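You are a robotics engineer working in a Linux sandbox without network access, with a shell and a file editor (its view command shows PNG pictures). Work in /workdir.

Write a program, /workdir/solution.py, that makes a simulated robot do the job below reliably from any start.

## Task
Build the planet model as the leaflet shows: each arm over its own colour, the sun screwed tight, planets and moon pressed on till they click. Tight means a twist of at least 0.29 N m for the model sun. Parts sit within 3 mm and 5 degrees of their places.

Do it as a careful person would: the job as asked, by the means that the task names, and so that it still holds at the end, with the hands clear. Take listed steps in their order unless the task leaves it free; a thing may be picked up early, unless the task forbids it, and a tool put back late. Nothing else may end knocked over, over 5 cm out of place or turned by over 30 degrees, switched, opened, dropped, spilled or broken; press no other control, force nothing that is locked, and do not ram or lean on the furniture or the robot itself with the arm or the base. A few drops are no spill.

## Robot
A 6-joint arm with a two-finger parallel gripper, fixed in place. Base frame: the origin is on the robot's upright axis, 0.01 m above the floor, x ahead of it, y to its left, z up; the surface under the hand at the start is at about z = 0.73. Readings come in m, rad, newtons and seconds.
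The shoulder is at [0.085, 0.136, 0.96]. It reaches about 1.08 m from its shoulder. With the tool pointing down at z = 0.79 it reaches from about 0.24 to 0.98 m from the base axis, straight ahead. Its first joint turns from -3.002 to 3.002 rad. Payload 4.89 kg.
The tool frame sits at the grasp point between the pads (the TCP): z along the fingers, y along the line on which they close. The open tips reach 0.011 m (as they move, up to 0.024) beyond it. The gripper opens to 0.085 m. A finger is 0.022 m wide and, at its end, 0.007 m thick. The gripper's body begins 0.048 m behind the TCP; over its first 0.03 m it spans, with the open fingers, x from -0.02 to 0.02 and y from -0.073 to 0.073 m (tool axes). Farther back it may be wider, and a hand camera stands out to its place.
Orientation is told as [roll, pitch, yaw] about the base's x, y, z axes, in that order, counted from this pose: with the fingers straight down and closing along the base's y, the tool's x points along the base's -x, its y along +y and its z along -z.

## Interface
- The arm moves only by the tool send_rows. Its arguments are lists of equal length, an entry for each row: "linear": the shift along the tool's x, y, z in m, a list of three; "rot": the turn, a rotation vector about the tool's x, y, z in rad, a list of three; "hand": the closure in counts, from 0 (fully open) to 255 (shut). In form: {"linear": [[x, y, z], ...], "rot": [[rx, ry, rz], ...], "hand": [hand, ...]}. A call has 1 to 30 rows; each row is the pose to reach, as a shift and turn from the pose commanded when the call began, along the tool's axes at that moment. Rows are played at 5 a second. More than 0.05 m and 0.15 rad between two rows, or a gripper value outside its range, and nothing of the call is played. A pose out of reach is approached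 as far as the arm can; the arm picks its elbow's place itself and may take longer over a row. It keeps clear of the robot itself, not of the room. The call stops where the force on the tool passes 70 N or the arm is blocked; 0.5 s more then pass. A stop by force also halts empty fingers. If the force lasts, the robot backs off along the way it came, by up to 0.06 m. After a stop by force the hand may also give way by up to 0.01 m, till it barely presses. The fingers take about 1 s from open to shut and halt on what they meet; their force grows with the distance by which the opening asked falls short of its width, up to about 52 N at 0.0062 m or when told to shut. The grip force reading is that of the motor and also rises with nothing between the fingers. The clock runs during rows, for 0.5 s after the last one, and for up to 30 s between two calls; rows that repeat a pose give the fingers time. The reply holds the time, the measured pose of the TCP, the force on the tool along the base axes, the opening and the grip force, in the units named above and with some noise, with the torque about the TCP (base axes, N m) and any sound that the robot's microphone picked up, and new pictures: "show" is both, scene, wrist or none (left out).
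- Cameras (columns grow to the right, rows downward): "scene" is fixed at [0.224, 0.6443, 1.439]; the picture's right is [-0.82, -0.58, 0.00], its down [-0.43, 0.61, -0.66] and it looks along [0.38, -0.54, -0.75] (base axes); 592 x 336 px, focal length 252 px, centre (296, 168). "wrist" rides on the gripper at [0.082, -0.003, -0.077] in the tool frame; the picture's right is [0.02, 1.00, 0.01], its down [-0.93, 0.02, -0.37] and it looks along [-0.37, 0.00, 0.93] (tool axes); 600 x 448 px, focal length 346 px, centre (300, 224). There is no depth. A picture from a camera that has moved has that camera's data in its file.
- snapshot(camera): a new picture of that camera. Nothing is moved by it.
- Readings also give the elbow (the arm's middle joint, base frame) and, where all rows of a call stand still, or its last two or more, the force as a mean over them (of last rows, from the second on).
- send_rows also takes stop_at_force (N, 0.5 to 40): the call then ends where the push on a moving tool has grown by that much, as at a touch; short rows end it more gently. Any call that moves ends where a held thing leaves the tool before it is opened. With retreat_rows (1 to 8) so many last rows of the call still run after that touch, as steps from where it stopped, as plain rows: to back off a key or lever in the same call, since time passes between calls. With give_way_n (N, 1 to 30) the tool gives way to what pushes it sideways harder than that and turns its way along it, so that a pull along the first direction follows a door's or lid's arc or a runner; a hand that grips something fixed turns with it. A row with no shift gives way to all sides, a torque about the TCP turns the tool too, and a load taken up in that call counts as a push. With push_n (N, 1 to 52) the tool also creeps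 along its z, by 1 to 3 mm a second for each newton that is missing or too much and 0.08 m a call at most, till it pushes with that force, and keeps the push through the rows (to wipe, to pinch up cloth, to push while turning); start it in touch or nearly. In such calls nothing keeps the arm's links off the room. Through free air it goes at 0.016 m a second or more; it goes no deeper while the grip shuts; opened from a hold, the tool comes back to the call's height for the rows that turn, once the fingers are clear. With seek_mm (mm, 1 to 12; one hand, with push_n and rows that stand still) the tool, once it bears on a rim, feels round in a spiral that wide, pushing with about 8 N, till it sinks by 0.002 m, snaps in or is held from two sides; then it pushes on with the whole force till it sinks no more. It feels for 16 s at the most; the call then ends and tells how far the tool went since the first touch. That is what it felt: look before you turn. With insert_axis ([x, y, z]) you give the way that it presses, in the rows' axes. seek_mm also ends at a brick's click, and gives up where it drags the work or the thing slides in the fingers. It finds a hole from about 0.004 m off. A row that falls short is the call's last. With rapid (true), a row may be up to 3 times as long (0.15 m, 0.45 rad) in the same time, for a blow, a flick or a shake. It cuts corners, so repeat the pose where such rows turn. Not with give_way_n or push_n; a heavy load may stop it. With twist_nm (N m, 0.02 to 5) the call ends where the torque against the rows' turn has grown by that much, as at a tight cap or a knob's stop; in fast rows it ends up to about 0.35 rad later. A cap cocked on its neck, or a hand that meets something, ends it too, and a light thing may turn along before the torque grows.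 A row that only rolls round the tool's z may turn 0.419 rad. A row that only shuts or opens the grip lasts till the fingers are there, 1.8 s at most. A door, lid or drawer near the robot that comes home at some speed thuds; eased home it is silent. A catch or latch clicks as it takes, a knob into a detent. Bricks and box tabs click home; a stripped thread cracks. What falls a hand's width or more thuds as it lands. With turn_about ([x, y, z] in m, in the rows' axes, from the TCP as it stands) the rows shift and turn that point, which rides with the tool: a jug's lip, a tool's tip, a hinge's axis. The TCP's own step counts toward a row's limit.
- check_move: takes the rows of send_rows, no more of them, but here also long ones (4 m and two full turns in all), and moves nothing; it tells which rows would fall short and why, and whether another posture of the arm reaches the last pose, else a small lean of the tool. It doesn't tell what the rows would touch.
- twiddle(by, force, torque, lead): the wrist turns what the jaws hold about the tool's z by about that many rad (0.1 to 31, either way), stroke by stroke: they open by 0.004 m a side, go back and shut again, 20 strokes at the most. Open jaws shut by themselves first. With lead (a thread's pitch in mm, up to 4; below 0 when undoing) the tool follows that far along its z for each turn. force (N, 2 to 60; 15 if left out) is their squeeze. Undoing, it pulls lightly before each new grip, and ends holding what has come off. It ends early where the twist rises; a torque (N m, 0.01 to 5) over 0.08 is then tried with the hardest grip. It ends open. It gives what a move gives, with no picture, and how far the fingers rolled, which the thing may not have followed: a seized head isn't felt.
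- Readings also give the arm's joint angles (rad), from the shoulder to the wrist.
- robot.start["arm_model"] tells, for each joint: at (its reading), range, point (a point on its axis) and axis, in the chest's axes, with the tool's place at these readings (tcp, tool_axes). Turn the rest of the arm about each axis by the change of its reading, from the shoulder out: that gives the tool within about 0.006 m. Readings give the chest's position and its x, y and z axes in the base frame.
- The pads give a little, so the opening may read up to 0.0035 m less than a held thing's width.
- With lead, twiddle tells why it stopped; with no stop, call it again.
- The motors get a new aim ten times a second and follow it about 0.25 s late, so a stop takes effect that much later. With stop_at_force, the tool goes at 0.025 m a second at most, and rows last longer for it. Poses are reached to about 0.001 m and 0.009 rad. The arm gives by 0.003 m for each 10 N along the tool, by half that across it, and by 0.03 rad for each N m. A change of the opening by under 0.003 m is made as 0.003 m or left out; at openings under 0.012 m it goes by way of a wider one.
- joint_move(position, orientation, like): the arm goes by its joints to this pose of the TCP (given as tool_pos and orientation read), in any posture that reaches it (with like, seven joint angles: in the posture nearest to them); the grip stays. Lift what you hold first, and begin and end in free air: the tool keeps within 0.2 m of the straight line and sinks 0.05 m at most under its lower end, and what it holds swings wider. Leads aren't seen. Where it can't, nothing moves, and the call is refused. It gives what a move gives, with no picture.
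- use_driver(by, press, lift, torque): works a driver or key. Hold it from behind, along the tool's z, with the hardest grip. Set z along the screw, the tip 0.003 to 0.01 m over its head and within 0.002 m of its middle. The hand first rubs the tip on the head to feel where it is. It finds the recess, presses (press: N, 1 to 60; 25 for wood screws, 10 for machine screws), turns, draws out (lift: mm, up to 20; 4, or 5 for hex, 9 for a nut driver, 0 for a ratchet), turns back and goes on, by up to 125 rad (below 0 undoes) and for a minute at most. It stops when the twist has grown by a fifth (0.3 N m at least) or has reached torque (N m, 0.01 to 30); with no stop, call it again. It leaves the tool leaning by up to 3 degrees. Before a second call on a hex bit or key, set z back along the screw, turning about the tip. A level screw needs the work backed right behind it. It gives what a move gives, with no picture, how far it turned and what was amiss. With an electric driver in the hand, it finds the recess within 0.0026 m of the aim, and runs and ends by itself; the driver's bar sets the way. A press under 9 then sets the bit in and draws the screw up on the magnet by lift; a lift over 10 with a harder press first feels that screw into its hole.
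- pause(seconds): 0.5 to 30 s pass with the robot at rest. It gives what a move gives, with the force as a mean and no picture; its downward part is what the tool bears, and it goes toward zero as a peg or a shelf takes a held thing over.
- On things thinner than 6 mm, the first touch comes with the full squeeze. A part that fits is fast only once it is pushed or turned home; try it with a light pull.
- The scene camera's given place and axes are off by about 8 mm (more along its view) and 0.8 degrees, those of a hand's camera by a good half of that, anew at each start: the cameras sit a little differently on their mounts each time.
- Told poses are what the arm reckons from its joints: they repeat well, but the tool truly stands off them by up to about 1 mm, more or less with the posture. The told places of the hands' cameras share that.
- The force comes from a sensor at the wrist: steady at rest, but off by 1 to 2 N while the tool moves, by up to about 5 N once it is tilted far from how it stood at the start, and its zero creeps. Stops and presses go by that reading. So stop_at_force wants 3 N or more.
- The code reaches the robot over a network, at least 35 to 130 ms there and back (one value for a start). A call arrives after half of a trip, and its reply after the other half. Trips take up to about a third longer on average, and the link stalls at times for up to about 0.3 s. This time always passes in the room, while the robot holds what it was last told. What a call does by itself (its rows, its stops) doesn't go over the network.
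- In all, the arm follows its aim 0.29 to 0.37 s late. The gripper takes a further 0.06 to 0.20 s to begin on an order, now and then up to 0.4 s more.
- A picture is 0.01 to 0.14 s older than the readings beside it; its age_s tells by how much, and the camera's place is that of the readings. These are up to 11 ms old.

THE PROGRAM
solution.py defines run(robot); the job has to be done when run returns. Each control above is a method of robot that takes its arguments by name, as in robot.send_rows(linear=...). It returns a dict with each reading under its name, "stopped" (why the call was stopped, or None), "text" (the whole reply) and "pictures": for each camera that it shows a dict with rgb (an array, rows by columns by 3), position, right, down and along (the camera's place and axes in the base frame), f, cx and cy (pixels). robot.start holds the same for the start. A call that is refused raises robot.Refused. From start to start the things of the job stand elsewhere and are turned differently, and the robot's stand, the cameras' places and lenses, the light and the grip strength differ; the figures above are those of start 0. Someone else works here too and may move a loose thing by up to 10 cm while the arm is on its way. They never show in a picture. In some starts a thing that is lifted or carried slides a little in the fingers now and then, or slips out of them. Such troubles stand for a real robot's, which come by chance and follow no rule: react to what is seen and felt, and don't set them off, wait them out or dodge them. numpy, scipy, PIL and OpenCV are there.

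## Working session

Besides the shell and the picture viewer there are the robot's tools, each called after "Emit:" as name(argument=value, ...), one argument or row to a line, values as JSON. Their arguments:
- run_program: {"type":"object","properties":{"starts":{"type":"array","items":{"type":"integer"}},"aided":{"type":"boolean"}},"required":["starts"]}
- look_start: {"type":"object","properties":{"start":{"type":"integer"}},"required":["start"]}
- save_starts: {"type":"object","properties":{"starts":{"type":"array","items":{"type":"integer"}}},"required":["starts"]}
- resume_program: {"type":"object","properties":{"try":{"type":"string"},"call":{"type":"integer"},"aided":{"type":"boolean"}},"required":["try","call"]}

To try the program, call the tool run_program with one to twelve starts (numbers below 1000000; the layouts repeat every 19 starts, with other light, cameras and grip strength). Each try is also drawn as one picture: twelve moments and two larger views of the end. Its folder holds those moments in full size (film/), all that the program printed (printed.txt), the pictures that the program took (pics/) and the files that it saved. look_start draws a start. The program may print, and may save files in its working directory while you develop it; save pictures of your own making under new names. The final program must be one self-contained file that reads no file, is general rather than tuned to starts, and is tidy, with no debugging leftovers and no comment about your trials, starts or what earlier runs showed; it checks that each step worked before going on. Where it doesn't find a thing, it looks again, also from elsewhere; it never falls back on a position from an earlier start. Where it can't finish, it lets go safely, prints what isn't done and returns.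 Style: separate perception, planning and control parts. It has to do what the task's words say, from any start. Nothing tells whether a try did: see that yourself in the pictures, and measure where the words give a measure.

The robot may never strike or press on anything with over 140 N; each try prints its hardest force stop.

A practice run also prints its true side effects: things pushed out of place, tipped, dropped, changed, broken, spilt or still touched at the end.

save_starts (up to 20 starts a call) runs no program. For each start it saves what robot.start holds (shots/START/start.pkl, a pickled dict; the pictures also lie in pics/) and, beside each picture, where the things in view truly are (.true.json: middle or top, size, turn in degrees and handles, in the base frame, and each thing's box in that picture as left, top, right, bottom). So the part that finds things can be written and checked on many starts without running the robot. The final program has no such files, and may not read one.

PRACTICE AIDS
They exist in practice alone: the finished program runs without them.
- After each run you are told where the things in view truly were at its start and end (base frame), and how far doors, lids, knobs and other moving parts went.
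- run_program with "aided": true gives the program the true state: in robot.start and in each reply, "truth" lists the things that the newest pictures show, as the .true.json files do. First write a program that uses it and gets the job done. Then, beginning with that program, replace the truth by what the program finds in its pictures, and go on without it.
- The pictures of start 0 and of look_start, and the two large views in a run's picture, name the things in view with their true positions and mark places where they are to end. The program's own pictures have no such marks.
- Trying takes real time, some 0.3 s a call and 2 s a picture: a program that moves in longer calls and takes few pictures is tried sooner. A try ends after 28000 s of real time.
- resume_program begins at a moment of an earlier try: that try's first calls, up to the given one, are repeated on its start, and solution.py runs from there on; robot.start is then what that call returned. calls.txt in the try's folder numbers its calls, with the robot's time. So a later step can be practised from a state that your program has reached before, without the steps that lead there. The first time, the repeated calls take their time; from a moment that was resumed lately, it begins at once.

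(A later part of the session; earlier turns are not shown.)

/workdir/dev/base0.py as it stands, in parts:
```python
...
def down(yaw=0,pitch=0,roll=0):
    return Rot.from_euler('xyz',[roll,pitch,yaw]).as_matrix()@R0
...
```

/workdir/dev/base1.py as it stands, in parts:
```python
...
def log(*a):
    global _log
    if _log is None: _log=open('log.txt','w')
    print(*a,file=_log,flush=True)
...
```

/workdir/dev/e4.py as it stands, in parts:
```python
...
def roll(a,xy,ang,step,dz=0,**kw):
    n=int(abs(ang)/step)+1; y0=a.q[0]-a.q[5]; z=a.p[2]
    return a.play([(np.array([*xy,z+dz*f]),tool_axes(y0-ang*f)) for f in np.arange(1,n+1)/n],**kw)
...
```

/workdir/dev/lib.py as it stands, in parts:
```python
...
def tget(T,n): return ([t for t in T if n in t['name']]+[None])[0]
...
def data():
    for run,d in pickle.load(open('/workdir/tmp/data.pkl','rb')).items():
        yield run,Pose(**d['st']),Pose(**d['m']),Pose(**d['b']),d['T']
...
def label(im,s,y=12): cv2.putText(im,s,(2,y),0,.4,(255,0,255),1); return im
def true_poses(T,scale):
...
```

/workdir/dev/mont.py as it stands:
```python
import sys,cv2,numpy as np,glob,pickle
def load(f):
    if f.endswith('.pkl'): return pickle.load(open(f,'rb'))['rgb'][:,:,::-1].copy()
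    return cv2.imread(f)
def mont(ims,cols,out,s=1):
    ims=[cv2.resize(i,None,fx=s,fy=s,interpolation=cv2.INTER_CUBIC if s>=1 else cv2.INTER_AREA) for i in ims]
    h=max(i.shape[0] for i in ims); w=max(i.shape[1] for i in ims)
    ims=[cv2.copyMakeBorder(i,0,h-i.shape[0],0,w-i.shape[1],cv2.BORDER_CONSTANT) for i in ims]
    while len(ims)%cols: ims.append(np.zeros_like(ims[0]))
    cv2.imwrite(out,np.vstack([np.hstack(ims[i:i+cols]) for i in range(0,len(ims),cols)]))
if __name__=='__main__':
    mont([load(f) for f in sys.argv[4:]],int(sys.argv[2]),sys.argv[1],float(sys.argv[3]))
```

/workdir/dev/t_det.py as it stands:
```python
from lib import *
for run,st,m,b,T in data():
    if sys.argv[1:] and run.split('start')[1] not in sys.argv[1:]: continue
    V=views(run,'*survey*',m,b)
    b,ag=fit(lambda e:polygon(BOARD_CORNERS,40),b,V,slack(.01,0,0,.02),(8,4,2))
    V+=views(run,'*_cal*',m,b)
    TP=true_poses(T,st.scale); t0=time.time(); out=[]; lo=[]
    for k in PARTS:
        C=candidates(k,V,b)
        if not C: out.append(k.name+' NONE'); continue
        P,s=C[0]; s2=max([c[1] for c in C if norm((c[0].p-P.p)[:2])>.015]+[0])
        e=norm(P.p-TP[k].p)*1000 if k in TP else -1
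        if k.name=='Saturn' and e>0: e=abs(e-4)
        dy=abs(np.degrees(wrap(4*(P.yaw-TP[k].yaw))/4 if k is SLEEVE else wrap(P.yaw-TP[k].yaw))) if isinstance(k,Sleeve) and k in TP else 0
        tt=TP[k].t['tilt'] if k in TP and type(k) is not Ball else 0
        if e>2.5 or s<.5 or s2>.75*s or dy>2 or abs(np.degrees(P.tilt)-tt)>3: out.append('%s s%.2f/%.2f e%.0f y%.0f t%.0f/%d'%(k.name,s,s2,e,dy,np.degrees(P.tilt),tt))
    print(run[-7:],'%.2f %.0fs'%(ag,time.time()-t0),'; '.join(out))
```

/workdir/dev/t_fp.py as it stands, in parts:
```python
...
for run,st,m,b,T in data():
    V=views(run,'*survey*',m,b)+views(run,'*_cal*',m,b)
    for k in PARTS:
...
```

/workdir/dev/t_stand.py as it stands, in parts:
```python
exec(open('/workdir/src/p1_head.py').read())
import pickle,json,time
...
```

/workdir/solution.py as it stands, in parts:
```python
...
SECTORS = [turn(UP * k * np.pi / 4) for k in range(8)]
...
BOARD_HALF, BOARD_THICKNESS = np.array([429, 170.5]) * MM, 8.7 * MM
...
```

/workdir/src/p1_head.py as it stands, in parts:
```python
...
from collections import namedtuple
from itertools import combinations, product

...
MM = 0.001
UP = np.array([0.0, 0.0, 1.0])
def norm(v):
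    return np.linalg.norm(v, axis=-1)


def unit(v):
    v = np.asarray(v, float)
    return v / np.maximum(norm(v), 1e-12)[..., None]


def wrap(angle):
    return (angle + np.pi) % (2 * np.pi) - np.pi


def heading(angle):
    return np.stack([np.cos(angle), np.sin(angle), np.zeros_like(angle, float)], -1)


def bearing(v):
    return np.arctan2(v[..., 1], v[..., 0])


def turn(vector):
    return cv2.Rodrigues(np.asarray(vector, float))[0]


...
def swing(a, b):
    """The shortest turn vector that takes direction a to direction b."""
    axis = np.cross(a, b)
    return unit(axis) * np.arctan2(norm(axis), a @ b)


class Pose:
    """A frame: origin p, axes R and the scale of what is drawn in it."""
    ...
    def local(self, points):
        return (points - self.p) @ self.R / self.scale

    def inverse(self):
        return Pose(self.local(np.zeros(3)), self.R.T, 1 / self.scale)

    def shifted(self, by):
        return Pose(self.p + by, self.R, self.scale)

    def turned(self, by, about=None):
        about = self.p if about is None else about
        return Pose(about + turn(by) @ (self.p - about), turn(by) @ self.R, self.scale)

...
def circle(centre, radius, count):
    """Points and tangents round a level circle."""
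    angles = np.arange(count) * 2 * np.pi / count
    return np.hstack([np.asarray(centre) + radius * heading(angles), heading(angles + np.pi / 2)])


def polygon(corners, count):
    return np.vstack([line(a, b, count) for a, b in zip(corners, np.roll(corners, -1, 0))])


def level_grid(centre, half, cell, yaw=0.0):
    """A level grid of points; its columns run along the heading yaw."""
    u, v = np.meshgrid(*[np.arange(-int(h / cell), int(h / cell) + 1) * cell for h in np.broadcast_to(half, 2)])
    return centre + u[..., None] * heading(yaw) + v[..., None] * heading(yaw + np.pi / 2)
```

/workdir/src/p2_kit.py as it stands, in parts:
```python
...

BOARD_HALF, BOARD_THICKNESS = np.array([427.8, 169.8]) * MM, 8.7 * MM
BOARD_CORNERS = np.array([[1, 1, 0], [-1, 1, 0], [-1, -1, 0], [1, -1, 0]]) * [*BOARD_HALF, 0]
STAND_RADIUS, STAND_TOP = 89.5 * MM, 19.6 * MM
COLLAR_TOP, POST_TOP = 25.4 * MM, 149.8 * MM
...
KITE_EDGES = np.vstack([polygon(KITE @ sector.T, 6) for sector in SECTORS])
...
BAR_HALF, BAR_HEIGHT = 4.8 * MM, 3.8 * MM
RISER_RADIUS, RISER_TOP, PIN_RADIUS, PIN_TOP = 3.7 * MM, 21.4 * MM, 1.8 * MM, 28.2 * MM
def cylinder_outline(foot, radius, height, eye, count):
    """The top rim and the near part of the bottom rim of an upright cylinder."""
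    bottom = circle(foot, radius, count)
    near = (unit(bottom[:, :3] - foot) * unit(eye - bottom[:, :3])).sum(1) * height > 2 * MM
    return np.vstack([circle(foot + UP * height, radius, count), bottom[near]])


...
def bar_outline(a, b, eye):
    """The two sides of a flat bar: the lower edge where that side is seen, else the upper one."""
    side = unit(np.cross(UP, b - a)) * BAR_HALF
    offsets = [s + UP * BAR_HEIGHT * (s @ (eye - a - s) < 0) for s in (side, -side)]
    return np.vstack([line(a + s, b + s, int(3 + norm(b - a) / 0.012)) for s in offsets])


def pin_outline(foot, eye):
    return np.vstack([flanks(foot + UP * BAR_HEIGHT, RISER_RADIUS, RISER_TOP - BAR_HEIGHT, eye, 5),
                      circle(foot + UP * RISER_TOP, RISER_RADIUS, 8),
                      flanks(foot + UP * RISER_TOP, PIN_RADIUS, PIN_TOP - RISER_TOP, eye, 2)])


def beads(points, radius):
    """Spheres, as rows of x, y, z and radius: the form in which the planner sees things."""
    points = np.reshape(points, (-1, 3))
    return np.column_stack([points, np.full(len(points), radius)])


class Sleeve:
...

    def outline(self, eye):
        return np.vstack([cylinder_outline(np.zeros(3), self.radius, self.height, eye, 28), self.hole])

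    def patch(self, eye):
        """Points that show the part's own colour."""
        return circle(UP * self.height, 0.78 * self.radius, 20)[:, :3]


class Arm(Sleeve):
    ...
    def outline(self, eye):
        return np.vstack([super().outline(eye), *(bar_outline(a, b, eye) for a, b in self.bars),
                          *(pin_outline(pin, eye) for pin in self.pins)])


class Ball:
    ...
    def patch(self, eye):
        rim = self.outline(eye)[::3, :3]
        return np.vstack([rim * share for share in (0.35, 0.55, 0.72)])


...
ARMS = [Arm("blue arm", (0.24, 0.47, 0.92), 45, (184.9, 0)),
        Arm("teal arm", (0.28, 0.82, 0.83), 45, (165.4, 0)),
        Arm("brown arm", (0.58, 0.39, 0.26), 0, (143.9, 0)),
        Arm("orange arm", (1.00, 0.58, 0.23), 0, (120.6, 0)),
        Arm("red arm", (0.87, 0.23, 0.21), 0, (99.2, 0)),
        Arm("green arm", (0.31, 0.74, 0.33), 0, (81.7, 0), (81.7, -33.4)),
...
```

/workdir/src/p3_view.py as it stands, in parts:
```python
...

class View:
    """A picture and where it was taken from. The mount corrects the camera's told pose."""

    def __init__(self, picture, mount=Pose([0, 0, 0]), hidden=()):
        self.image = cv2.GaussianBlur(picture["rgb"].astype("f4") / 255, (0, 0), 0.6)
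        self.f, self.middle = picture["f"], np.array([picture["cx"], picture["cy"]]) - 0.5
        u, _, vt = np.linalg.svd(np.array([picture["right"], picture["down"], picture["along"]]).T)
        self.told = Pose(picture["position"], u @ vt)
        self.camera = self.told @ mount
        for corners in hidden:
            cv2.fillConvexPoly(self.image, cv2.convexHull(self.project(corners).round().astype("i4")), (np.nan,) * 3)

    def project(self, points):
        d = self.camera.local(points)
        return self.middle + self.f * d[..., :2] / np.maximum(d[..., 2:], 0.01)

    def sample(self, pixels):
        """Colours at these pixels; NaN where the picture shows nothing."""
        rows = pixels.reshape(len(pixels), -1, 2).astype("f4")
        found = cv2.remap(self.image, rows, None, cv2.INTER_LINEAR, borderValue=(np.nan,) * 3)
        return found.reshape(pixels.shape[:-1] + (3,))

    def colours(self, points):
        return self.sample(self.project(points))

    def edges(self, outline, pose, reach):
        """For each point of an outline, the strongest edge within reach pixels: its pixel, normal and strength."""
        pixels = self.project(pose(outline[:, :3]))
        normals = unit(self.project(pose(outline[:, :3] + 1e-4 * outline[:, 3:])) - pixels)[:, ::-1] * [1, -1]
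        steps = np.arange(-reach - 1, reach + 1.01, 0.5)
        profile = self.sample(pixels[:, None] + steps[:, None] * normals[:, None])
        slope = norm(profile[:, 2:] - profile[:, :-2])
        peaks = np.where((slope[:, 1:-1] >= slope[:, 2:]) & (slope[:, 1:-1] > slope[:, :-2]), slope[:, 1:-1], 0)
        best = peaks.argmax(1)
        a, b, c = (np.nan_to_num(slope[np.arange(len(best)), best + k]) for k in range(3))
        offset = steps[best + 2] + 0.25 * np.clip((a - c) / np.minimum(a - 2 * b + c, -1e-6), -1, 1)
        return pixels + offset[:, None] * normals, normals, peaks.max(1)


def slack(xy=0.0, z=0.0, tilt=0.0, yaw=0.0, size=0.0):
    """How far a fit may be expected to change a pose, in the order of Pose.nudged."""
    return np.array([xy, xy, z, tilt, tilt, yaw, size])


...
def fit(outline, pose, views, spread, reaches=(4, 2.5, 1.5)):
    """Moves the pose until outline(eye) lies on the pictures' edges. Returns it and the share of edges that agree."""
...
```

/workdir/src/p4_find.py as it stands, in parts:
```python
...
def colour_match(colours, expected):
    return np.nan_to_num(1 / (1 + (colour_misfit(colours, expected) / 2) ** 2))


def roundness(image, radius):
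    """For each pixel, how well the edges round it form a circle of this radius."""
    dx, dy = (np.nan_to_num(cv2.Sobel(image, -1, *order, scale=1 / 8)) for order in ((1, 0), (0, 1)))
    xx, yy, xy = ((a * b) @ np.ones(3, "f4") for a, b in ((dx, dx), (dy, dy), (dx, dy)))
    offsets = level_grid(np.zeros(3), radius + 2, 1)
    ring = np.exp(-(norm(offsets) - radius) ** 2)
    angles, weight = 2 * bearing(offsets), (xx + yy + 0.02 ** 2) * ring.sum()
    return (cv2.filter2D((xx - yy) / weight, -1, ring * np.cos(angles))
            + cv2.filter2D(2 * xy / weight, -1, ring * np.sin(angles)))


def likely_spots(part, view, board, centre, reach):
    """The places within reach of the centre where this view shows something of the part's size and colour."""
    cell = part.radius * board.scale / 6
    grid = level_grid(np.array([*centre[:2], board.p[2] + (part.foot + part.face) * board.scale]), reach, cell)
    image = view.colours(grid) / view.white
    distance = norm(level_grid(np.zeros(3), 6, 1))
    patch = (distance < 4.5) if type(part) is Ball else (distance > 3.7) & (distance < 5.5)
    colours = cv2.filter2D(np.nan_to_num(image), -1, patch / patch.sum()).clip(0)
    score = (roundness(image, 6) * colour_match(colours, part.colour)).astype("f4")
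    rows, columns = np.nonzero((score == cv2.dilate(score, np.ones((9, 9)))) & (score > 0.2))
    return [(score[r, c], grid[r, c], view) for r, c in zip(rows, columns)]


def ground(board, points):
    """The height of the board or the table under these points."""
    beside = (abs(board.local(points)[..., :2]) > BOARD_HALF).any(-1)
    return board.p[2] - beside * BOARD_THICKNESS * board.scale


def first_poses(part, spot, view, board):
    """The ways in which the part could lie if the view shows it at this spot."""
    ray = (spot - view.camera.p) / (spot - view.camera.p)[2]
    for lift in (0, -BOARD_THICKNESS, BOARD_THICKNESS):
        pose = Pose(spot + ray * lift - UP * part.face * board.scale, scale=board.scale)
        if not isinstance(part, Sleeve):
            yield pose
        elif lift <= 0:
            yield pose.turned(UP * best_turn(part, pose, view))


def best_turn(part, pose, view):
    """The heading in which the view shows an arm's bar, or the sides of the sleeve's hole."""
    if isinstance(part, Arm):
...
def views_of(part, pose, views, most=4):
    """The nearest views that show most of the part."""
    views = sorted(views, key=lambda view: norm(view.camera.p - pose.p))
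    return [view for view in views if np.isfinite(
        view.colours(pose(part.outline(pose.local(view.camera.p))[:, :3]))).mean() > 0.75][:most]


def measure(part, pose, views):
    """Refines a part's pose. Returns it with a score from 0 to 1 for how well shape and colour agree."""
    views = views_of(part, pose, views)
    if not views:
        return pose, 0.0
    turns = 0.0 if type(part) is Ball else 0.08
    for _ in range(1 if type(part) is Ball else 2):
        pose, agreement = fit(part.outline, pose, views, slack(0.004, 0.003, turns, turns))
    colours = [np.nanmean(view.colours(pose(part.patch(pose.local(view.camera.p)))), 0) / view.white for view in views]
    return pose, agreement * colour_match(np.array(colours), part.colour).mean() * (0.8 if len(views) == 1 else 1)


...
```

View /workdir/tmp/m.png

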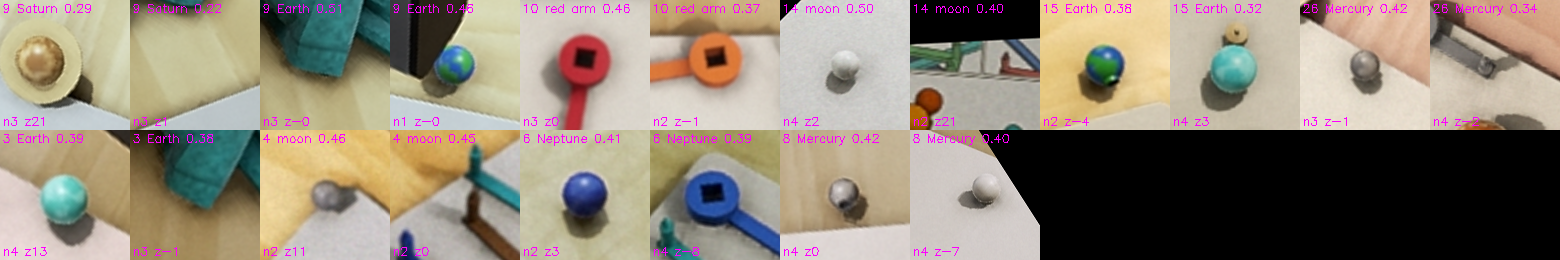

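```bash
cd /workdir && python3 - <<'EOF'
s=open('src/p3_view.py').read()
s=s.replace('''class View:
''','''def edge_field(image):
    """Per pixel, the direction of the colour edge as a doubled angle's cosine and sine; near zero where it is faint."""
    dx, dy = (np.nan_to_num(cv2.Sobel(image, -1, *order, scale=1 / 8)) for order in ((1, 0), (0, 1)))
    xx, yy, xy = ((a * b) @ np.ones(3, "f4") for a, b in ((dx, dx), (dy, dy), (dx, dy)))
    return np.dstack([xx - yy, 2 * xy]) / (xx + yy + 0.018 ** 2)[..., None]


def sample(image, pixels):
    """The image's values at these pixels; NaN outside it."""
    rows = pixels.reshape(len(pixels), -1, 2).astype("f4")
    found = cv2.remap(image, rows, None, cv2.INTER_LINEAR, borderValue=(np.nan,) * 3)
    return found.reshape(pixels.shape[:-1] + image.shape[2:])


class View:
''')
a=s.index('    def sample(self'); b=s.index('    def edges')
s=s[:a]+'''    def colours(self, points):
        """The colours seen at these points; NaN where they are out of the picture or behind the fingers."""
        return sample(self.image, self.project(points))

    def trace(self, outline, pose):
        """An outline's pixels and normals."""
        pixels = self.project(pose(outline[..., :3]))
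        ahead = self.project(pose(outline[..., :3] + 1e-4 * outline[..., 3:]))
        return pixels, unit(ahead - pixels)[..., ::-1] * [1, -1]

    def support(self, outline, pose):
        """For each point of an outline: 1 where an edge runs along it, -1 where one runs across."""
        pixels, normals = self.trace(outline, pose)
        return np.nan_to_num(sample(self.field, pixels) * heading(2 * bearing(normals))[..., :2]).sum(-1)

'''+s[b:]
s=s.replace('''        pixels = self.project(pose(outline[:, :3]))
        normals = unit(self.project(pose(outline[:, :3] + 1e-4 * outline[:, 3:])) - pixels)[:, ::-1] * [1, -1]
''','''        pixels, normals = self.trace(outline, pose)
''').replace('self.sample(pixels[:, None]','sample(self.image, pixels[:, None]')
s=s.replace('''(np.nan,) * 3)

    def project''','''(np.nan,) * 3)
        self.field = edge_field(self.image)
        self.white = np.ones(3, "f4")

    def project''')
open('src/p3_view.py','w').write(s)
s=open('src/p4_find.py').read()
a=s.index('    dx, dy = '); b=s.index('def likely_spots')
s=s[:a]+'''    offsets = level_grid(np.zeros(3), radius + 2, 1)
    ring = np.exp(-(norm(offsets) - radius) ** 2)
    kernels = heading(2 * bearing(offsets)) * (ring / ring.sum())[..., None]
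    field = edge_field(image)
    return sum(cv2.filter2D(field[..., k], -1, kernels[..., k]) for k in range(2))


'''+s[b:]
s=s.replace('''            yield pose.turned(UP * best_turn(part, pose, view))
''','''            yield pose.turned(UP * best_turn(part, pose, view))
    if isinstance(part, RingedBall):
        middle = spot + ray * (ground(board, spot) + 0.9 * part.foot - spot[2])
        yield from (Pose(middle, turn(0.65 * sector[0]), board.scale) for sector in SECTORS)
''')
s=s.replace('''    rows, columns = np.nonzero((score == cv2.dilate(score, np.ones((9, 9)))) & (score > 0.2))
''','''    nearby = (abs(board.local(grid)[..., :2]) < BOARD_HALF + 0.2).all(-1)
    rows, columns = np.nonzero((score == cv2.dilate(score, np.ones((9, 9)))) & (score > 0.15) & nearby)
''')
a=s.index('def measure'); 
s=s[:a]+'''def likeness(part, pose, view):
    """How well one view's edges and colour agree with the part at this pose, from 0 to 1."""
    eye = pose.local(view.camera.p)
    colours = view.colours(pose(part.patch(eye)))
    colour = np.nansum(colours, 0) / max(np.isfinite(colours[:, 0]).sum(), 1)
    return max(view.support(part.outline(eye), pose).mean(), 0) * colour_match(colour / view.white, part.colour)


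def measure(part, pose, views, board):
    """Refines the pose of a part that lies about. Returns it with a score from 0 to 1."""
    views = views_of(part, pose, views)
    if not views:
        return pose, 0.0
    turns = 0.0 if type(part) is Ball else 0.1
    for _ in range(1 if type(part) is Ball else 2):
        pose, agreement = fit(part.outline, pose, views, slack(0.004, 0.003, turns, turns))
    centres = pose(part.body[:, :3])
    hover = np.min(centres[:, 2] - part.body[:, 3] * pose.scale - ground(board, centres))
    rests = 1 / (1 + (max(-0.002 - hover, hover - 0.012, 0) / 0.004) ** 2)
    looks = np.mean([likeness(part, pose, view) for view in views])
    return pose, np.sqrt(agreement) * looks * rests * (0.8 if len(views) == 1 else 1)


def candidates(part, views, board, centre=None, reach=0.3):
    """Scored poses for the part, the best first, from around the centre or else from below each view."""
    spots = [spot for view in views
             for spot in likely_spots(part, view, board, view.camera.p if centre is None else centre, reach)]
    tried, found = [], []
    for strength, spot, view in sorted(spots, key=lambda s: -s[0]):
        if len(tried) == 8 or strength < 0.5 * max([score for _, score in found], default=0):
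            break
        if sum(norm(spot - other) < part.radius for other in tried) < 2:
            tried.append(spot)
            found += [measure(part, pose, views, board) for pose in first_poses(part, spot, view, board)]
    return sorted(found, key=lambda f: -f[1])


def body_at(part, pose):
    return np.column_stack([pose(part.body[:, :3]), part.body[:, 3] * pose.scale])


def gap_between(a, b):
    """The smallest distance between two sets of spheres."""
    return np.min(norm(a[:, None, :3] - b[:, :3]) - a[:, None, 3] - b[:, 3], initial=np.inf)


def locate(parts, views, board, taken, centre=None, reach=0.3):
    """Finds the parts, each in a place of its own and outside the spheres that are taken."""
    scored = [(score, part, pose) for part in parts for pose, score in candidates(part, views, board, centre, reach)]
    found = {}
    for score, part, pose in sorted(scored, key=lambda s: -s[0]):
        if score > SEEN and part not in found and gap_between(body_at(part, pose), taken) > -0.005:
            found[part] = pose
            taken = np.vstack([taken, body_at(part, pose)])
    return found


'''
s='SEEN = 0.25\n\n\n'+s
open('src/p4_find.py','w').write(s)
EOF
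sed -i 's/slack(.01,0,0,.02)/slack(.01,0,0,.02,.01)/; s/if e>2.5 or s<.5 or s2>.75\*s/if e>4.5 or s<.45 or s2>.28/' dev/t_det.py; python3 dev/t_det.py
```

```text
_start1 0.28 13s orange arm s0.54/0.30 e1 y0 t1/0; Uranus s0.59/0.28 e1 y0 t0/0; Neptune s0.74/0.40 e1 y0 t0/0; moon s0.31/0.30 e-1 y0 t0/0
_start9 0.26 13s red arm s0.36/0.25 e1 y0 t1/0; Saturn s0.20/0.14 e3 y0 t35/26; Neptune s0.77/0.46 e1 y0 t0/0; moon s0.46/0.32 e1 y0 t0/0; Venus s0.57/0.29 e1 y0 t0/0; Earth s0.41/0.31 e0 y0 t0/0
start10 0.20 13s brown arm s0.53/0.28 e2 y0 t0/0; red arm s0.39/0.29 e1 y0 t1/0; green arm s0.33/0.05 e1 y0 t0/0; sleeve s0.49/0.21 e1 y1 t4/0; Saturn s0.15/0.13 e343 y0 t52/43; moon s0.35/0.33 e-1 y0 t0/0; Mercury s0.49/0.29 e1 y0 t0/0; Mars s0.63/0.29 e0 y0 t0/0
start14 0.19 14s red arm s0.50/0.30 e1 y0 t1/0; green arm s0.44/0.06 e1 y0 t0/0; yellow arm s0.35/0.09 e1 y1 t6/0; Saturn s0.38/0.16 e0 y0 t25/26; Neptune s0.63/0.42 e1 y0 t0/0; moon s0.23/0.18 e-1 y0 t0/0; Mercury s0.32/0.29 e-1 y0 t0/0; Earth s0.54/0.31 e1 y0 t0/0
start15 0.27 14s orange arm s0.54/0.42 e1 y0 t0/0; red arm s0.63/0.29 e1 y0 t0/0; Neptune s0.77/0.32 e1 y0 t0/0; moon s0.36/0.28 e1 y0 t0/0; Earth s0.35/0.25 e1 y0 t0/0
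start18 0.26 13s blue arm s0.38/0.21 e3 y1 t1/0; sun s0.67/0.30 e-1 y0 t0/0; Neptune s0.89/0.37 e2 y0 t0/0; Mercury s0.46/0.30 e-1 y0 t0/0; Earth s0.54/0.43 e3 y0 t0/0
start21 0.28 14s orange arm s0.63/0.33 e0 y0 t0/0; red arm s0.50/0.30 e1 y0 t1/0; yellow arm s0.50/0.13 e5 y0 t10/11; grey arm s0.42/0.08 e1 y0 t1/0; sleeve s0.44/0.25 e1 y0 t1/0; Neptune s0.79/0.38 e1 y0 t0/0; moon s0.32/0.32 e1 y0 t0/0; Earth s0.61/0.33 e1 y0 t0/0
start26 0.27 14s blue arm s0.47/0.22 e5 y1 t4/4; orange arm s0.55/0.32 e1 y0 t0/0; green arm s0.41/0.07 e1 y0 t0/0; yellow arm s0.27/0.12 e2 y0 t4/0; grey arm s0.36/0.10 e2 y9 t4/0; Saturn s0.33/0.19 e10 y0 t18/0; Mercury s0.35/0.18 e-1 y0 t0/0
_start3 0.28 13s blue arm s0.37/0.20 e1 y0 t0/0; red arm s0.54/0.29 e1 y0 t1/0; yellow arm s0.44/0.12 e4 y1 t13/13; moon s0.32/0.19 e413 y0 t0/0; Earth s0.25/0.24 e2 y0 t0/0
_start4 0.29 14s orange arm s0.63/0.32 e1 y0 t0/0; red arm s0.44/0.30 e1 y1 t1/0; Neptune s0.67/0.39 e1 y0 t0/0; moon s0.42/0.31 e567 y0 t0/0; Venus s0.61/0.28 e0 y0 t0/0; Earth s0.68/0.34 e1 y0 t0/0
_start5 0.29 14s orange arm s0.65/0.33 e0 y0 t0/0; red arm s0.60/0.29 e1 y0 t1/0; yellow arm s0.52/0.12 e5 y1 t19/20; sleeve s0.64/0.31 e1 y1 t1/0; moon s0.35/0.31 e2 y0 t0/0; Mercury s0.64/0.35 e2 y0 t0/0; Venus s0.68/0.29 e1 y0 t0/0; Earth s0.79/0.30 e1 y0 t0/0; Mars s0.73/0.28 e3 y0 t0/0
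_start6 0.31 14s orange arm s0.57/0.35 e1 y0 t0/0; Neptune s0.34/0.30 e1 y0 t0/0; moon s0.39/0.32 e1 y0 t0/0
_start8 0.30 14s Saturn s0.40/0.18 e1 y0 t43/43; Neptune s0.78/0.35 e1 y0 t0/0; moon s0.32/0.21 e2 y0 t0/0; Mercury s0.35/0.27 e2 y0 t0/0; Earth s0.67/0.35 e2 y0 t0/0
```

```bash
cd /workdir && cat > dev/t_b.py <<'EOF'
from lib import *
for run,st,m,b,T in list(data())[::3]:
    V=views(run,'*_cal*',m,b)+views(run,'*survey*',m,b)
    L=np.array([v.c['R'].T@(v.c['position']-v.c['p']) for v in V]); print(run,(norm(L-np.median(L,0))*1000).round(1),[v.c['age_s'] for v in V][:5])
    V=V[-6:]
    for i in range(2): b,ag=fit(lambda e:polygon(BOARD_CORNERS,40),b,V,slack(.01,0,0,.02,.01),(8,4,2))
    O=polygon(BOARD_CORNERS,40); out=[]
    for v in V:
        px,n,s=v.edges(O,b,4); r=((v.project(b(O[:,:3]))-px)*n).sum(1); r[s<.03]=np.nan
        out.append(np.nanmedian(r.reshape(4,-1),1))
    print(b.scale/st.scale,np.array(out).T.round(1).tolist())
EOF
python3 dev/t_b.py | sed 's/nan, //g; s/, nan//g'
```

```text
runs/016_start1 [0.2 0.1 0.1 0.6 0.2 0.3 0.2 0.4 0.3 0.3 0.  0.6] [0.052, 0.024, 0.048, 0.028, 0.048]
0.9978665997810013 [[0.2, -0.4, 0.1, 0.1], [0.1, -0.2], [-0.4, -0.6, 0.4, 0.0, -0.1, 0.3], [0.1, -0.1]]
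runs/016_start14 [0.1 0.2 0.4 0.3 0.2 0.3 0.4 0.1 0.5 0.3 0.4 0.2] [0.116, 0.132, 0.109, 0.132, 0.139]
0.997569409422086 [[0.9, -0.0, 0.1], [0.4, -1.4], [-1.5, -0.7, 0.4, 0.4, -0.3, 0.4], [0.3, -0.4]]
runs/017_start21 [0.5 0.1 0.2 0.9 0.3 0.3 0.4 0.3 0.5 0.3 0.2 0.2 0.3] [0.048, 0.045, 0.044, 0.054, 0.028]
1.001834599827477 [[0.0, -0.9, 0.0, -0.4], [-0.1, 0.2], [-0.3, -0.2, -0.2, -0.2, -0.2, 0.3], [0.3, -0.1]]
runs/017_start4 [0.4 0.2 0.1 0.1 0.2 0.2 0.5 0.3 0.2 0.  0.1 0.4 0.4] [0.041, 0.039, 0.033, 0.047, 0.048]
0.9968524783682955 [[0.3, -0.3, 0.2, -0.1], [-0.2, 0.0], [-0.1, 0.3, 0.1, -0.5, 0.0, 0.4], [0.0, -0.1, -0.1]]
runs/017_start8 [0.2 0.1 0.3 0.1 0.4 0.4 0.1 0.2 1.  0.3 0.5 0.7 0.2] [0.045, 0.039, 0.044, 0.016, 0.037]
0.9999942486032083 [[-0.2, -0.1, 0.4], [-0.2, 0.1], [-0.0, 0.0, 0.1, -0.5, -0.5, 0.2], [0.3, -0.3]]
```

```bash
cd /workdir && cat > dev/t_peg.py <<'EOF'
from lib import *
class Peg(Ball):
    def outline(s,eye): return cylinder_outline(-UP*.008,s.radius,.008,eye,24)
    def patch(s,eye): return circle(np.zeros(3),.0045,12)[:,:3]
k=Peg('peg',(.95,.85,.65),7,8); ims=[]
for run,st,m,b,T in list(data())[::2]:
    V=views(run,'*survey*',m,b)
    for i in range(2): b,ag=fit(lambda e:polygon(BOARD_CORNERS,40),b,V,slack(.01,0,0,.02,.01),(8,4,2))
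    if b.R[:,1]@b.p<0: b=b.turned(UP*np.pi)
    F=[]
    for s,p,v in sorted([s for v in V for s in likely_spots(k,v,b,v.camera.p,.3)],key=lambda s:-s[0])[:25]:
        P=Pose(p,scale=b.scale); P,ag=fit(k.outline,P,views_of(k,P,V),slack(.003,.002,0,0,.05))
        if ag>.5 and all(norm(P.p-Q.p)>.01 for Q in F): F.append(P)
    L=np.array(sorted([(b.local(P.p)*1000).round().astype(int).tolist() for P in F]))
    g=np.median([np.nanmedian(norm(np.dstack([cv2.Sobel(v.image,-1,*o,scale=1/8) for o in((0,1),(1,0))]))) for v in V])
    print(run[-3:],L[:,:2].tolist(),np.median(L[:,2]),np.median([P.scale/b.scale for P in F]).round(2),round(g,4))
EOF
python3 dev/t_peg.py
```

```text
rt1 [[219, -10], [219, 58], [219, 126], [292, 127], [355, -153], [365, -9], [365, 126]] 8.0 0.95 0.007
t10 [[-126, 318], [-19, 184], [219, 59], [293, -9], [365, -9]] 7.0 0.98 0.0069
t15 [[-126, 232], [219, -10], [219, 58], [219, 126], [292, 126], [293, -10], [365, -10], [365, 59], [365, 125]] 7.0 0.96 0.0081
t21 [[219, -10], [219, 58], [220, 127], [292, -10], [292, 58], [292, 126], [365, -10], [365, 59], [365, 125]] 7.0 0.97 0.0066
rt3 [[219, -10], [219, 58], [219, 126], [291, -10], [292, 58], [292, 126], [364, -10], [364, 57], [365, 126]] 7.0 0.96 0.0096
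rt5 [[219, -10], [219, 59], [219, 127], [292, -10], [292, 59], [365, -10], [365, 58], [365, 127]] 7.0 0.95 0.007
rt8 [[27, 265], [219, -10], [219, 59], [219, 127], [292, -10], [292, 59], [292, 127], [364, 59], [365, -10], [365, 127], [384, 54]] 7.0 0.95 0.0084
```

```bash
cd /workdir && sed -i 's/0.018 \*\* 2/0.013 ** 2/' src/p3_view.py && cat >> src/p4_find.py <<'EOF'
def bump_evidence(ball, pose, view, axes):
    """Round the ball's outline, in steps of 3 degrees: 1 where a neck sticks out of it, 0 where none does."""
    def ring(beyond, half_width):
        radius = ball.radius + beyond
        colours = np.log(view.colours(pose.p + pose.scale * circle(np.zeros(3), radius, 120)[:, :3] @ axes.T) + 0.03)
        steps = round(half_width / radius / np.radians(3))
        return np.mean([np.roll(colours, k, 0) for k in range(-steps, steps + 1)], 0)

    own, neck, beside, beyond = ring(-2 * MM, 6 * MM), ring(MM, 3.2 * MM), ring(MM, MM), ring(3.8 * MM, 3.2 * MM)
    shift = round(6 * MM / (ball.radius + MM) / np.radians(3))
    steps = neck - np.array([np.roll(beside, shift, 0), np.roll(beside, -shift, 0), beyond])
    tint = own - beyond - (own - beyond).mean(1, keepdims=True)
    by_tint = (steps * tint).sum(-1).min(0) / 0.6
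    by_light = np.maximum(steps.mean(-1).min(0), -steps.mean(-1).max(0)) / 0.2
    return np.nan_to_num((by_tint + 0.15 ** 2 * by_light.clip(0, 1.5)) / (norm(tint) ** 2 + 0.15 ** 2), nan=0.3)


def hole_evidence(ball, pose, view, ways):
    """For each way the neck could point: 1 where a dark hole shows at its end, 0 where none does."""
    u = unit(np.cross(ways, UP))
    rim = heading(np.arange(8) * np.pi / 4)[:, :2] @ np.stack([u, np.cross(ways, u)], 1)
    hole, lip = (np.log(view.colours(pose.p + pose.scale * (ball.foot * ways[:, None] + r * rim)).sum(-1) + 0.1)
                 for r in (1.1 * MM, 3.6 * MM))
    return np.nan_to_num((np.sort(lip, 1)[:, :5].mean(1) - hole.mean(1)) / 0.5, nan=0.3)


def neck_ways(ball):
    """The directions in which the neck of a ball that has fallen over can point."""
    rest = np.arctan2(ball.neck_radius, ball.foot) + np.arccos(min(ball.radius / np.hypot(ball.neck_radius, ball.foot), 1))
    return np.vstack([circle(-UP * np.cos(tilt), np.sin(tilt), int(72 * np.sin(tilt)) + 1)[:, :3]
                      for tilt in np.arange(rest, 3.1, np.radians(5))])


def neck_shows(ball, ways, towards):
    """How plainly, from 0 to 1, a neck would show as a bump and as a hole to a camera in the direction towards."""
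    facing = np.clip(ways @ towards, -1, 1)
    bump = ball.foot * np.sqrt(1 - facing ** 2) + ball.neck_radius * abs(facing) - ball.radius
    return np.clip(bump / MM - 0.7, 0, 1), np.clip((facing - 0.25) / 0.35, 0, 1)


def find_neck(ball, pose, views):
    """The likeliest direction of a fallen ball's neck, and the evidence for it: about 0 if no neck shows."""
    ways = neck_ways(ball)
    scores = np.zeros(len(ways))
    for view in views:
        towards = unit(view.camera.p - pose.p)
        centred, _ = fit(ball.outline, pose, [view], slack(MM, MM), (2, 1.5))
        axes = turn(swing(UP, towards))
        bumps = np.interp(bearing(ways @ axes), np.radians(np.arange(0, 360, 3)),
                          bump_evidence(ball, centred, view, axes), period=2 * np.pi)
        for shows, evidence in zip(neck_shows(ball, ways, towards), (bumps, hole_evidence(ball, centred, view, ways))):
            scores += shows * (1.5 * np.tanh(evidence.clip(0) / 1.5) - 0.3)
    return ways[scores.argmax()], scores.max()


EOF
cat > dev/t_neck.py <<'EOF'
from lib import *
ims=[]; up=[]
for run,st,m,b,T in data():
    for k in PLANETS:
        if type(k) is not Ball: continue
        V=views(run,'*close_'+k.name.lower()+'*',m,b)
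        if len(V)<2: continue
        P=true_poses([t for t in V[0].c['truth'] if 'size' in t],st.scale).get(k)
        if P is None: continue
        Q,ag=fit(k.outline,P,V,slack(.003,.003),(6,4,2.5,1.5))
        n,s=find_neck(k,Q,V); h=(Q.p[2]-ground(b,Q.p)-k.foot*Q.scale)*1000
        if P.t['tilt']<3 and s<.15: up.append((k.name[:3],round(float(h),1))); continue
        print(run[14:],k.name,P.t['tilt'],'est %.0f s %.2f h %.1f'%(np.degrees(np.arccos(-n[2])),s,h))
        for v in V:
            im=facing(v,Q.p,.022,150); d=unit(Q.p-v.camera.p); r=unit(np.cross(d,UP)); dn=np.cross(d,r)
            for p in Pose(n*k.foot,turn(swing(UP,n)))(circle([0,0,0],.0042,10)[:,:3]): cv2.circle(im,(int(75+p@r*75/.022),int(75+p@dn*75/.022)),0,(255,0,255),2)
            ims.append(label(im,f"{run[14:]} {P.t['tilt']} {s:.2f}"))
print(sorted(up)); mont(ims,12,'tmp/m.png')
EOF
python3 dev/t_neck.py
```

```text
9 Neptune 50 est 50 s 0.29 h -1.4
9 Venus 0 est 70 s 0.33 h -0.1
14 Uranus 90 est 90 s 1.44 h -3.0
14 Earth 90 est 99 s 0.80 h -3.1
15 Neptune 50 est 60 s 0.69 h -1.8
15 Earth 90 est 94 s 1.44 h -2.0
15 Mars 96 est 98 s 0.83 h -1.3
18 Earth 59 est 54 s 0.80 h -2.0
21 Jupiter 0 est 88 s 0.42 h -0.6
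26 Neptune 154 est 155 s 1.40 h -2.0
3 Jupiter 0 est 43 s 0.45 h -0.2
3 Mercury 0 est 68 s 0.76 h -0.2
4 Uranus 49 est 65 s 0.69 h -1.9
4 moon 0 est 66 s 0.22 h -0.6
5 Jupiter 0 est 43 s 0.21 h -0.7
5 moon 90 est 91 s 0.57 h -1.2
6 Neptune 54 est 50 s 0.00 h -1.9
6 Mercury 0 est 63 s 0.61 h -0.3
8 Jupiter 0 est 143 s 0.36 h 1.9
[('Ear', -1.0), ('Ear', -0.7), ('Jup', -0.9), ('Jup', -0.7), ('Jup', -0.5), ('Mar', -0.9), ('Mar', -0.7), ('Mar', -0.6), ('Mar', -0.3), ('Mar', -0.3), ('Mar', 0.0), ('Nep', -0.2), ('Nep', -0.0), ('Nep', -0.0), ('Ura', -0.5), ('Ura', -0.5), ('Ura', -0.2), ('Ura', -0.1), ('Ura', 0.0), ('Ura', 0.0), ('Ura', 0.1)]
```

View /workdir/tmp/m.png

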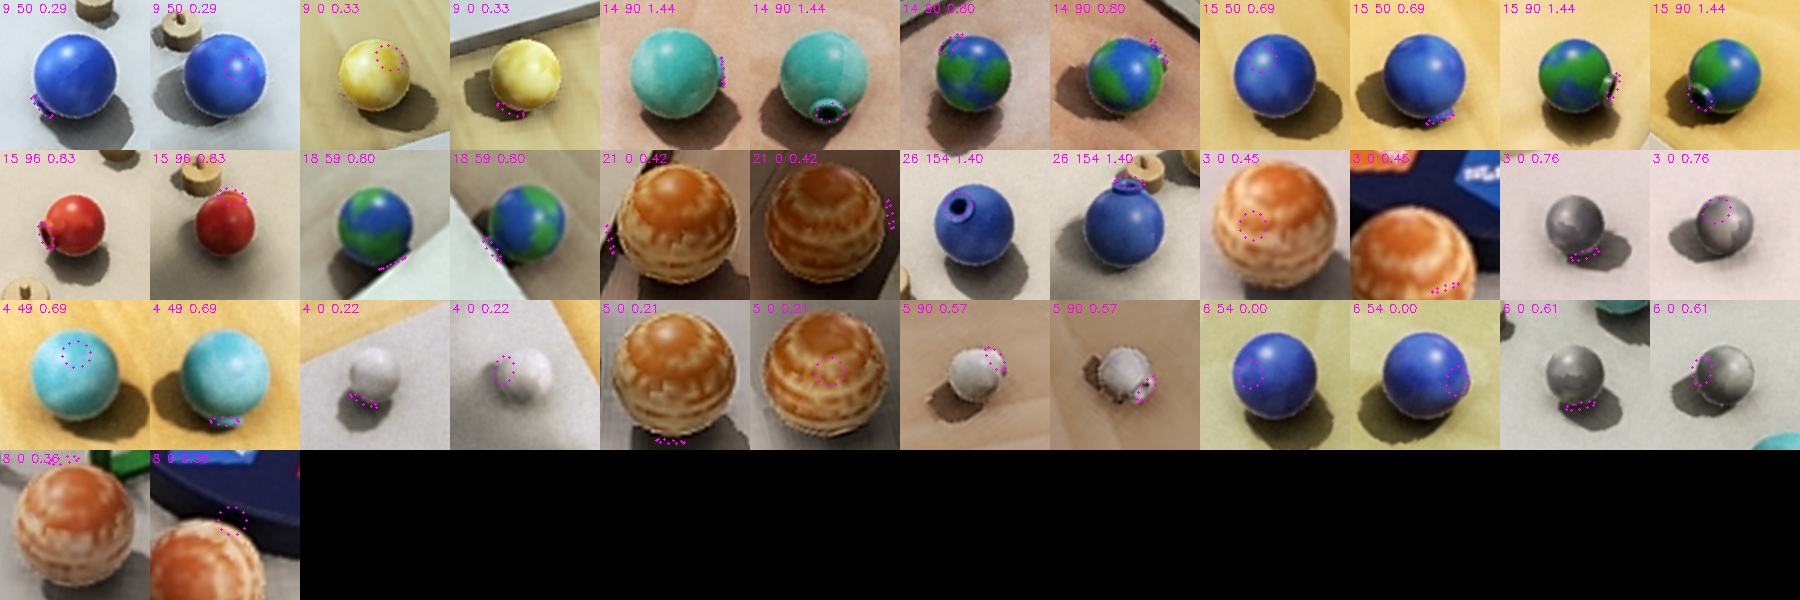

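```bash
cd /workdir && python3 - <<'EOF'
s=open('src/p2_kit.py').read()
s=s.replace('np.array([427.8, 169.8]) * MM, 8.7 * MM','np.array([427.8, 169.8]) * MM, 9.0 * MM')
s=s.replace('''STAND_RADIUS, STAND_TOP''','''PEGS, PEG_RADIUS = np.array(list(product((219, 292, 365), (-10, 58, 126), [7.4]))) * MM, 6.7 * MM
LEAFLET_CORNERS = np.array([[-210, 0, 0], [210, 0, 0], [210, 187, 263], [-210, 187, 263]]) * MM
STAND_RADIUS, STAND_TOP''',1)
s=s.replace('''    def patch(self, eye):
        """Points that show the part's own colour."""''','''    def patch(self, eye):
        """Points that show the part's own colour."""''')
s=s.replace('''                          *(pin_outline(pin, eye) for pin in self.pins)])
''','''                          *(pin_outline(pin, eye) for pin in self.pins)])
''').replace('''    def outline(self, eye):
        return np.vstack([super().outline(eye), *(bar_outline(a, b, eye) for a, b in self.bars),
                          *(pin_outline(pin, eye) for pin in self.pins)])
''','''    def limb_outline(self, eye):
        return np.vstack([bar_outline(a, b, eye) for a, b in self.bars] + [pin_outline(pin, eye) for pin in self.pins])

    def outline(self, eye):
        return np.vstack([super().outline(eye), self.limb_outline(eye)])
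''')
s=s.rstrip()+'''
STAND_BODY = np.vstack([beads(circle(UP * STAND_TOP / 2, r * MM, r // 2)[:, :3], STAND_TOP / 2) for r in (20, 50, 80)]
                       + [beads(np.linspace(UP * COLLAR_TOP, UP * (POST_TOP - 6 * MM), 16), 6 * MM)])


'''
open('src/p2_kit.py','w').write(s)

s=open('src/p4_find.py').read()
a=s.index('def neck_ways'); b=s.index('def neck_shows'); c=s.index('def find_neck')
s=s[:a]+'''def neck_ways(ball):
    """The directions in which a resting ball's neck can point; the first is straight down."""
    rim = np.hypot(ball.neck_radius, ball.foot)
    fallen = np.arctan2(ball.neck_radius, ball.foot) + np.arccos(min(ball.radius / rim, 1))
    return np.vstack([-UP] + [circle(-UP * np.cos(tilt), np.sin(tilt), int(72 * np.sin(tilt)) + 1)[:, :3]
                              for tilt in np.arange(fallen, 3.1, np.radians(5))])


'''+s[b:c]+'''def orient_ball(ball, pose, views, board):
    """Turns a ball's pose to the way its neck points. Also returns by how much that beats the other way to rest."""
    ways = neck_ways(ball)
    scores = np.zeros(len(ways))
    for view in views:
        towards = unit(view.camera.p - pose.p)
        centred, _ = fit(ball.outline, pose, [view], slack(MM, MM), (2, 1.5))
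        axes = turn(swing(UP, towards))
        bumps = np.interp(bearing(ways @ axes), np.radians(np.arange(0, 360, 3)),
                          bump_evidence(ball, centred, view, axes), period=2 * np.pi)
        for shows, evidence in zip(neck_shows(ball, ways, towards), (bumps, hole_evidence(ball, centred, view, ways))):
            scores += shows * (1.5 * np.tanh(evidence.clip(0) / 1.5) - 0.25)
    above_halfway = (pose.p[2] - ground(board, pose.p)) / pose.scale - (ball.foot + ball.radius) / 2
    scores[0] = max(scores[0], 0) + 0.25 + np.clip(0.5 * above_halfway * (ball.foot - ball.radius) / MM ** 2, -0.5, 0.5)
    scores[ways[:, 2] == ways[1, 2]] += 0.1
    fallen = 1 + scores[1:].argmax()
    if scores[0] >= scores[fallen]:
        return Pose(pose.p, scale=pose.scale), scores[0] - scores[fallen]
    way = unit(ways[(scores > scores[fallen] - 0.08) & (ways @ ways[fallen] > 0.9)].sum(0))
    return Pose(pose.p, turn(swing(-UP, way)), pose.scale), scores[fallen] - scores[0]


def paper(view, points):
    """1 where the view shows something white or grey at these points, -1 where it shows something else."""
    ratio = np.log((view.colours(points) + 0.01) / (view.white + 0.01))
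    tint = norm(ratio - ratio.mean(-1, keepdims=True))
    return np.clip(np.minimum((0.11 - tint) / 0.05, (ratio.mean(-1) + 0.9) / 0.3), -1, 1)


def find_leaflet(views, board):
    """The pose of the leaflet that leans beyond the board, or None."""
    edge = polygon(LEAFLET_CORNERS, 9)
    edge = edge[edge[:, 2] < 0.2]
    inward = 0.008 * np.cross(unit(np.cross([1, 0, 0], LEAFLET_CORNERS[2] - LEAFLET_CORNERS[1])), edge[:, 3:])
    feet = board(level_grid(np.array([0, BOARD_HALF[1] + 0.1, -BOARD_THICKNESS]), (0.3, 0.11), 0.008)).reshape(-1, 1, 3)
    best = 0.25 * len(edge), None
    for yaw in np.radians(np.arange(-20, 21, 2.5)):
        axes = board.R @ turn(UP * yaw)
        steps = np.array([paper(view, feet + (edge[:, :3] + inward) @ axes.T)
                          - paper(view, feet + (edge[:, :3] - inward) @ axes.T) for view in views])
        scores = (np.nansum(steps, 0) / (np.isfinite(steps).sum(0) + 1)).sum(-1)
        if scores.max() > best[0]:
            best = scores.max(), Pose(feet[scores.argmax(), 0], axes, board.scale)
    return best[1]


def refine_board(board, views):
    """Fits the board to its edges and turns it so that its pegs lie where they are seen."""
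    board, _ = fit(lambda eye: polygon(BOARD_CORNERS, 40), board, views, slack(0.02, 0, 0, 0.03), (16, 12, 8, 4, 2))
    pegs = np.vstack([circle(peg, PEG_RADIUS, 12) for peg in PEGS])
    return max((board, board.turned(UP * np.pi)), key=lambda b: sum(view.support(pegs, b).sum() for view in views))


def read_sectors(views, stand):
    """For each arm, the number of the stand's field that has its colour."""
    patch = np.array([[32, 0], [50, 9], [50, -9], [65, 13], [65, -13]]) @ np.eye(2, 3) * MM + UP * STAND_TOP
    colours = np.array([view.colours(stand([patch @ sector.T for sector in SECTORS])) / view.white for view in views])
    votes = [colour_match(colours, arm.colour).sum((0, 2)) for arm in ARMS]
    return dict(zip(ARMS, linear_sum_assignment(votes, maximize=True)[1]))


def track_stand(stand, view):
    """The stand's pose, measured again from near where it was; None if it isn't there."""
    seen = np.isfinite(view.colours(stand(KITE_EDGES[:, :3]))).mean()
    pose, agreement = fit(lambda eye: KITE_EDGES, stand, [view], slack(0.003, 0, 0, 0.03), (5, 3, 2, 1.5))
    return pose if seen > 0.15 and agreement > 0.45 * seen else None


def measure_held(part, held, tool, view):
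    """Where the part sits between the fingers, in the tool frame, given where it was; with a score from 0 to 1."""
    view = copy(view)
    view.camera = tool.inverse() @ view.camera
    turns = 0.0 if type(part) is Ball else 1.0

    def refit(guess, spread, reaches):
        pose, agreement = fit(part.outline, guess, [view], spread, reaches)
        seen = np.isfinite(view.colours(pose(part.outline(pose.local(view.camera.p))[:, :3]))).mean()
        return pose, agreement / max(seen, 0.3)

    unmoved = refit(held, slack(1.5 * MM, 0.05 * MM, 0.003 * turns, 0.03 * turns), (5, 3, 2, 1.5))
    slid = max((refit(held.shifted([x, 0, 0]), slack(0.005, 0.005, 0.1 * turns, 0.1 * turns), (10, 7, 5, 3, 2, 1.5))
                for x in np.arange(-2, 3) * 0.004), key=lambda result: result[1])
    return slid if slid[1] > unmoved[1] + 0.15 else unmoved


def measure_limb(arm, pose, view, drop=0.0):
    """An arm's pose on the post, which may hang up to drop higher than its seat; with a score from 0 to 1."""
    tries = [pose.shifted(UP * z).turned(UP * yaw) for z in np.arange(0, drop + MM, 0.006) for yaw in (-0.025, 0, 0.025)]
    pose = max(tries, key=lambda p: view.support(arm.limb_outline(p.local(view.camera.p)), p).sum())
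    pose, _ = fit(arm.limb_outline, pose, [view], slack(0.3 * MM, 0.1 * drop, 0.3 * drop, 0.03), (5, 3, 2, 1.5))
    colours = view.colours(pose(np.linspace(*arm.bars[0], 20) + UP * BAR_HEIGHT)) / view.white
    return pose, np.sort(colour_match(colours, arm.colour))[-6:].mean()


def measure_pin(pose, pin, views):
    """The top of a pin's riser, given its arm's pose."""
    pose, _ = fit(lambda eye: pin_outline(pin, eye), pose, views, slack(0.7 * MM), (2.5, 1.5, 1.5))
    return pose(pin + UP * RISER_TOP)


'''
s=s.replace("u = unit(np.cross(ways, UP))","u = unit(np.cross(ways, [0.01, 0.02, 1]))")
open('src/p4_find.py','w').write(s)
s=open('src/p1_head.py').read()
s=s.replace("from itertools import combinations, product","from copy import copy\nfrom itertools import product")
open('src/p1_head.py','w').write(s)
EOF
cat > dev/t_leaf.py <<'EOF'
from lib import *
ims=[]
for run,st,m,b,T in data():
    V=views(run,'*survey*',m,b); C=views(run,'*_cal*',m,b); t0=time.time()
    b=refine_board(b,V); L=find_leaflet(V+C,b); t=tget(T,'leaflet')
    print(run[-3:],b.R[:,1]@b.p>0,L and (b.local(L.p).round(3),round(np.degrees(wrap(L.yaw-b.yaw)))),t and L and (L.local(np.array(t['centre'])).round(3),round(t['yaw']-np.degrees(L.yaw)),(np.array(t['size'])/b.scale).round(3)),[(k-read_sectors(C,st)[ARMS[5]]).item()%8 for k in read_sectors(C,st).values()],round(time.time()-t0,1))
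EOF
python3 dev/t_leaf.py; ls runs/017_start3/pics | head -5; cat runs/017_start3/pics/001_wrist.json
```

```text
rt1 True (array([ 0.024,  0.27 , -0.009]), -2) None [3, 1, 6, 2, 4, 0, 5, 7] 1.9
rt9 True (array([-0.064,  0.262, -0.009]), 7) None [3, 1, 6, 2, 4, 0, 5, 7] 1.9
t10 True (array([ 0.048,  0.262, -0.009]), 5) None [3, 1, 6, 2, 4, 0, 5, 7] 1.9
t14 True (array([-0.008,  0.262, -0.009]), -5) None [3, 1, 6, 2, 4, 0, 5, 7] 2.1
t15 True (array([ 0.048,  0.222, -0.009]), 2) (array([-0.009,  0.096,  0.136]), -1, array([0.429, 0.197, 0.27 ])) [3, 1, 6, 2, 4, 0, 5, 7] 2.2
t18 True (array([-0.032,  0.238, -0.009]), 10) None [3, 1, 6, 2, 4, 0, 5, 7] 2.1
t21 True (array([-0.008,  0.254, -0.009]), 2) (array([0.004, 0.104, 0.14 ]), 1, array([0.443, 0.204, 0.28 ])) [3, 1, 6, 2, 4, 0, 5, 7] 2.2
t26 True (array([ 0.   ,  0.27 , -0.009]), -10) None [3, 1, 6, 2, 4, 0, 5, 7] 2.1
rt3 True (array([-0.064,  0.254, -0.009]), 0) (array([0.003, 0.097, 0.131]), -1, array([0.417, 0.192, 0.263])) [3, 1, 6, 2, 4, 0, 5, 7] 2.1
rt4 True (array([-0.048,  0.27 , -0.009]), 15) None [3, 1, 6, 2, 4, 0, 5, 7] 2.2
rt5 True (array([-0.08 ,  0.27 , -0.009]), -7) (array([-0.004,  0.1  ,  0.134]), 0, array([0.424, 0.195, 0.268])) [3, 1, 6, 2, 4, 0, 5, 7] 2.2
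rt6 True (array([ 0.112,  0.206, -0.009]), -2) (array([0.001, 0.098, 0.132]), -1, array([0.415, 0.191, 0.262])) [3, 1, 6, 2, 4, 0, 5, 7] 2.1
rt8 True (array([-0.032,  0.262, -0.009]), -2) (array([-0.066,  0.098,  0.135]), -2, array([0.426, 0.196, 0.269])) [3, 1, 6, 2, 4, 0, 5, 7] 1.9
000_scene.json
000_scene.png
000_wrist.json
000_wrist.png
005_wrist.jsoncat: runs/017_start3/pics/001_wrist.json: No such file or directory
```

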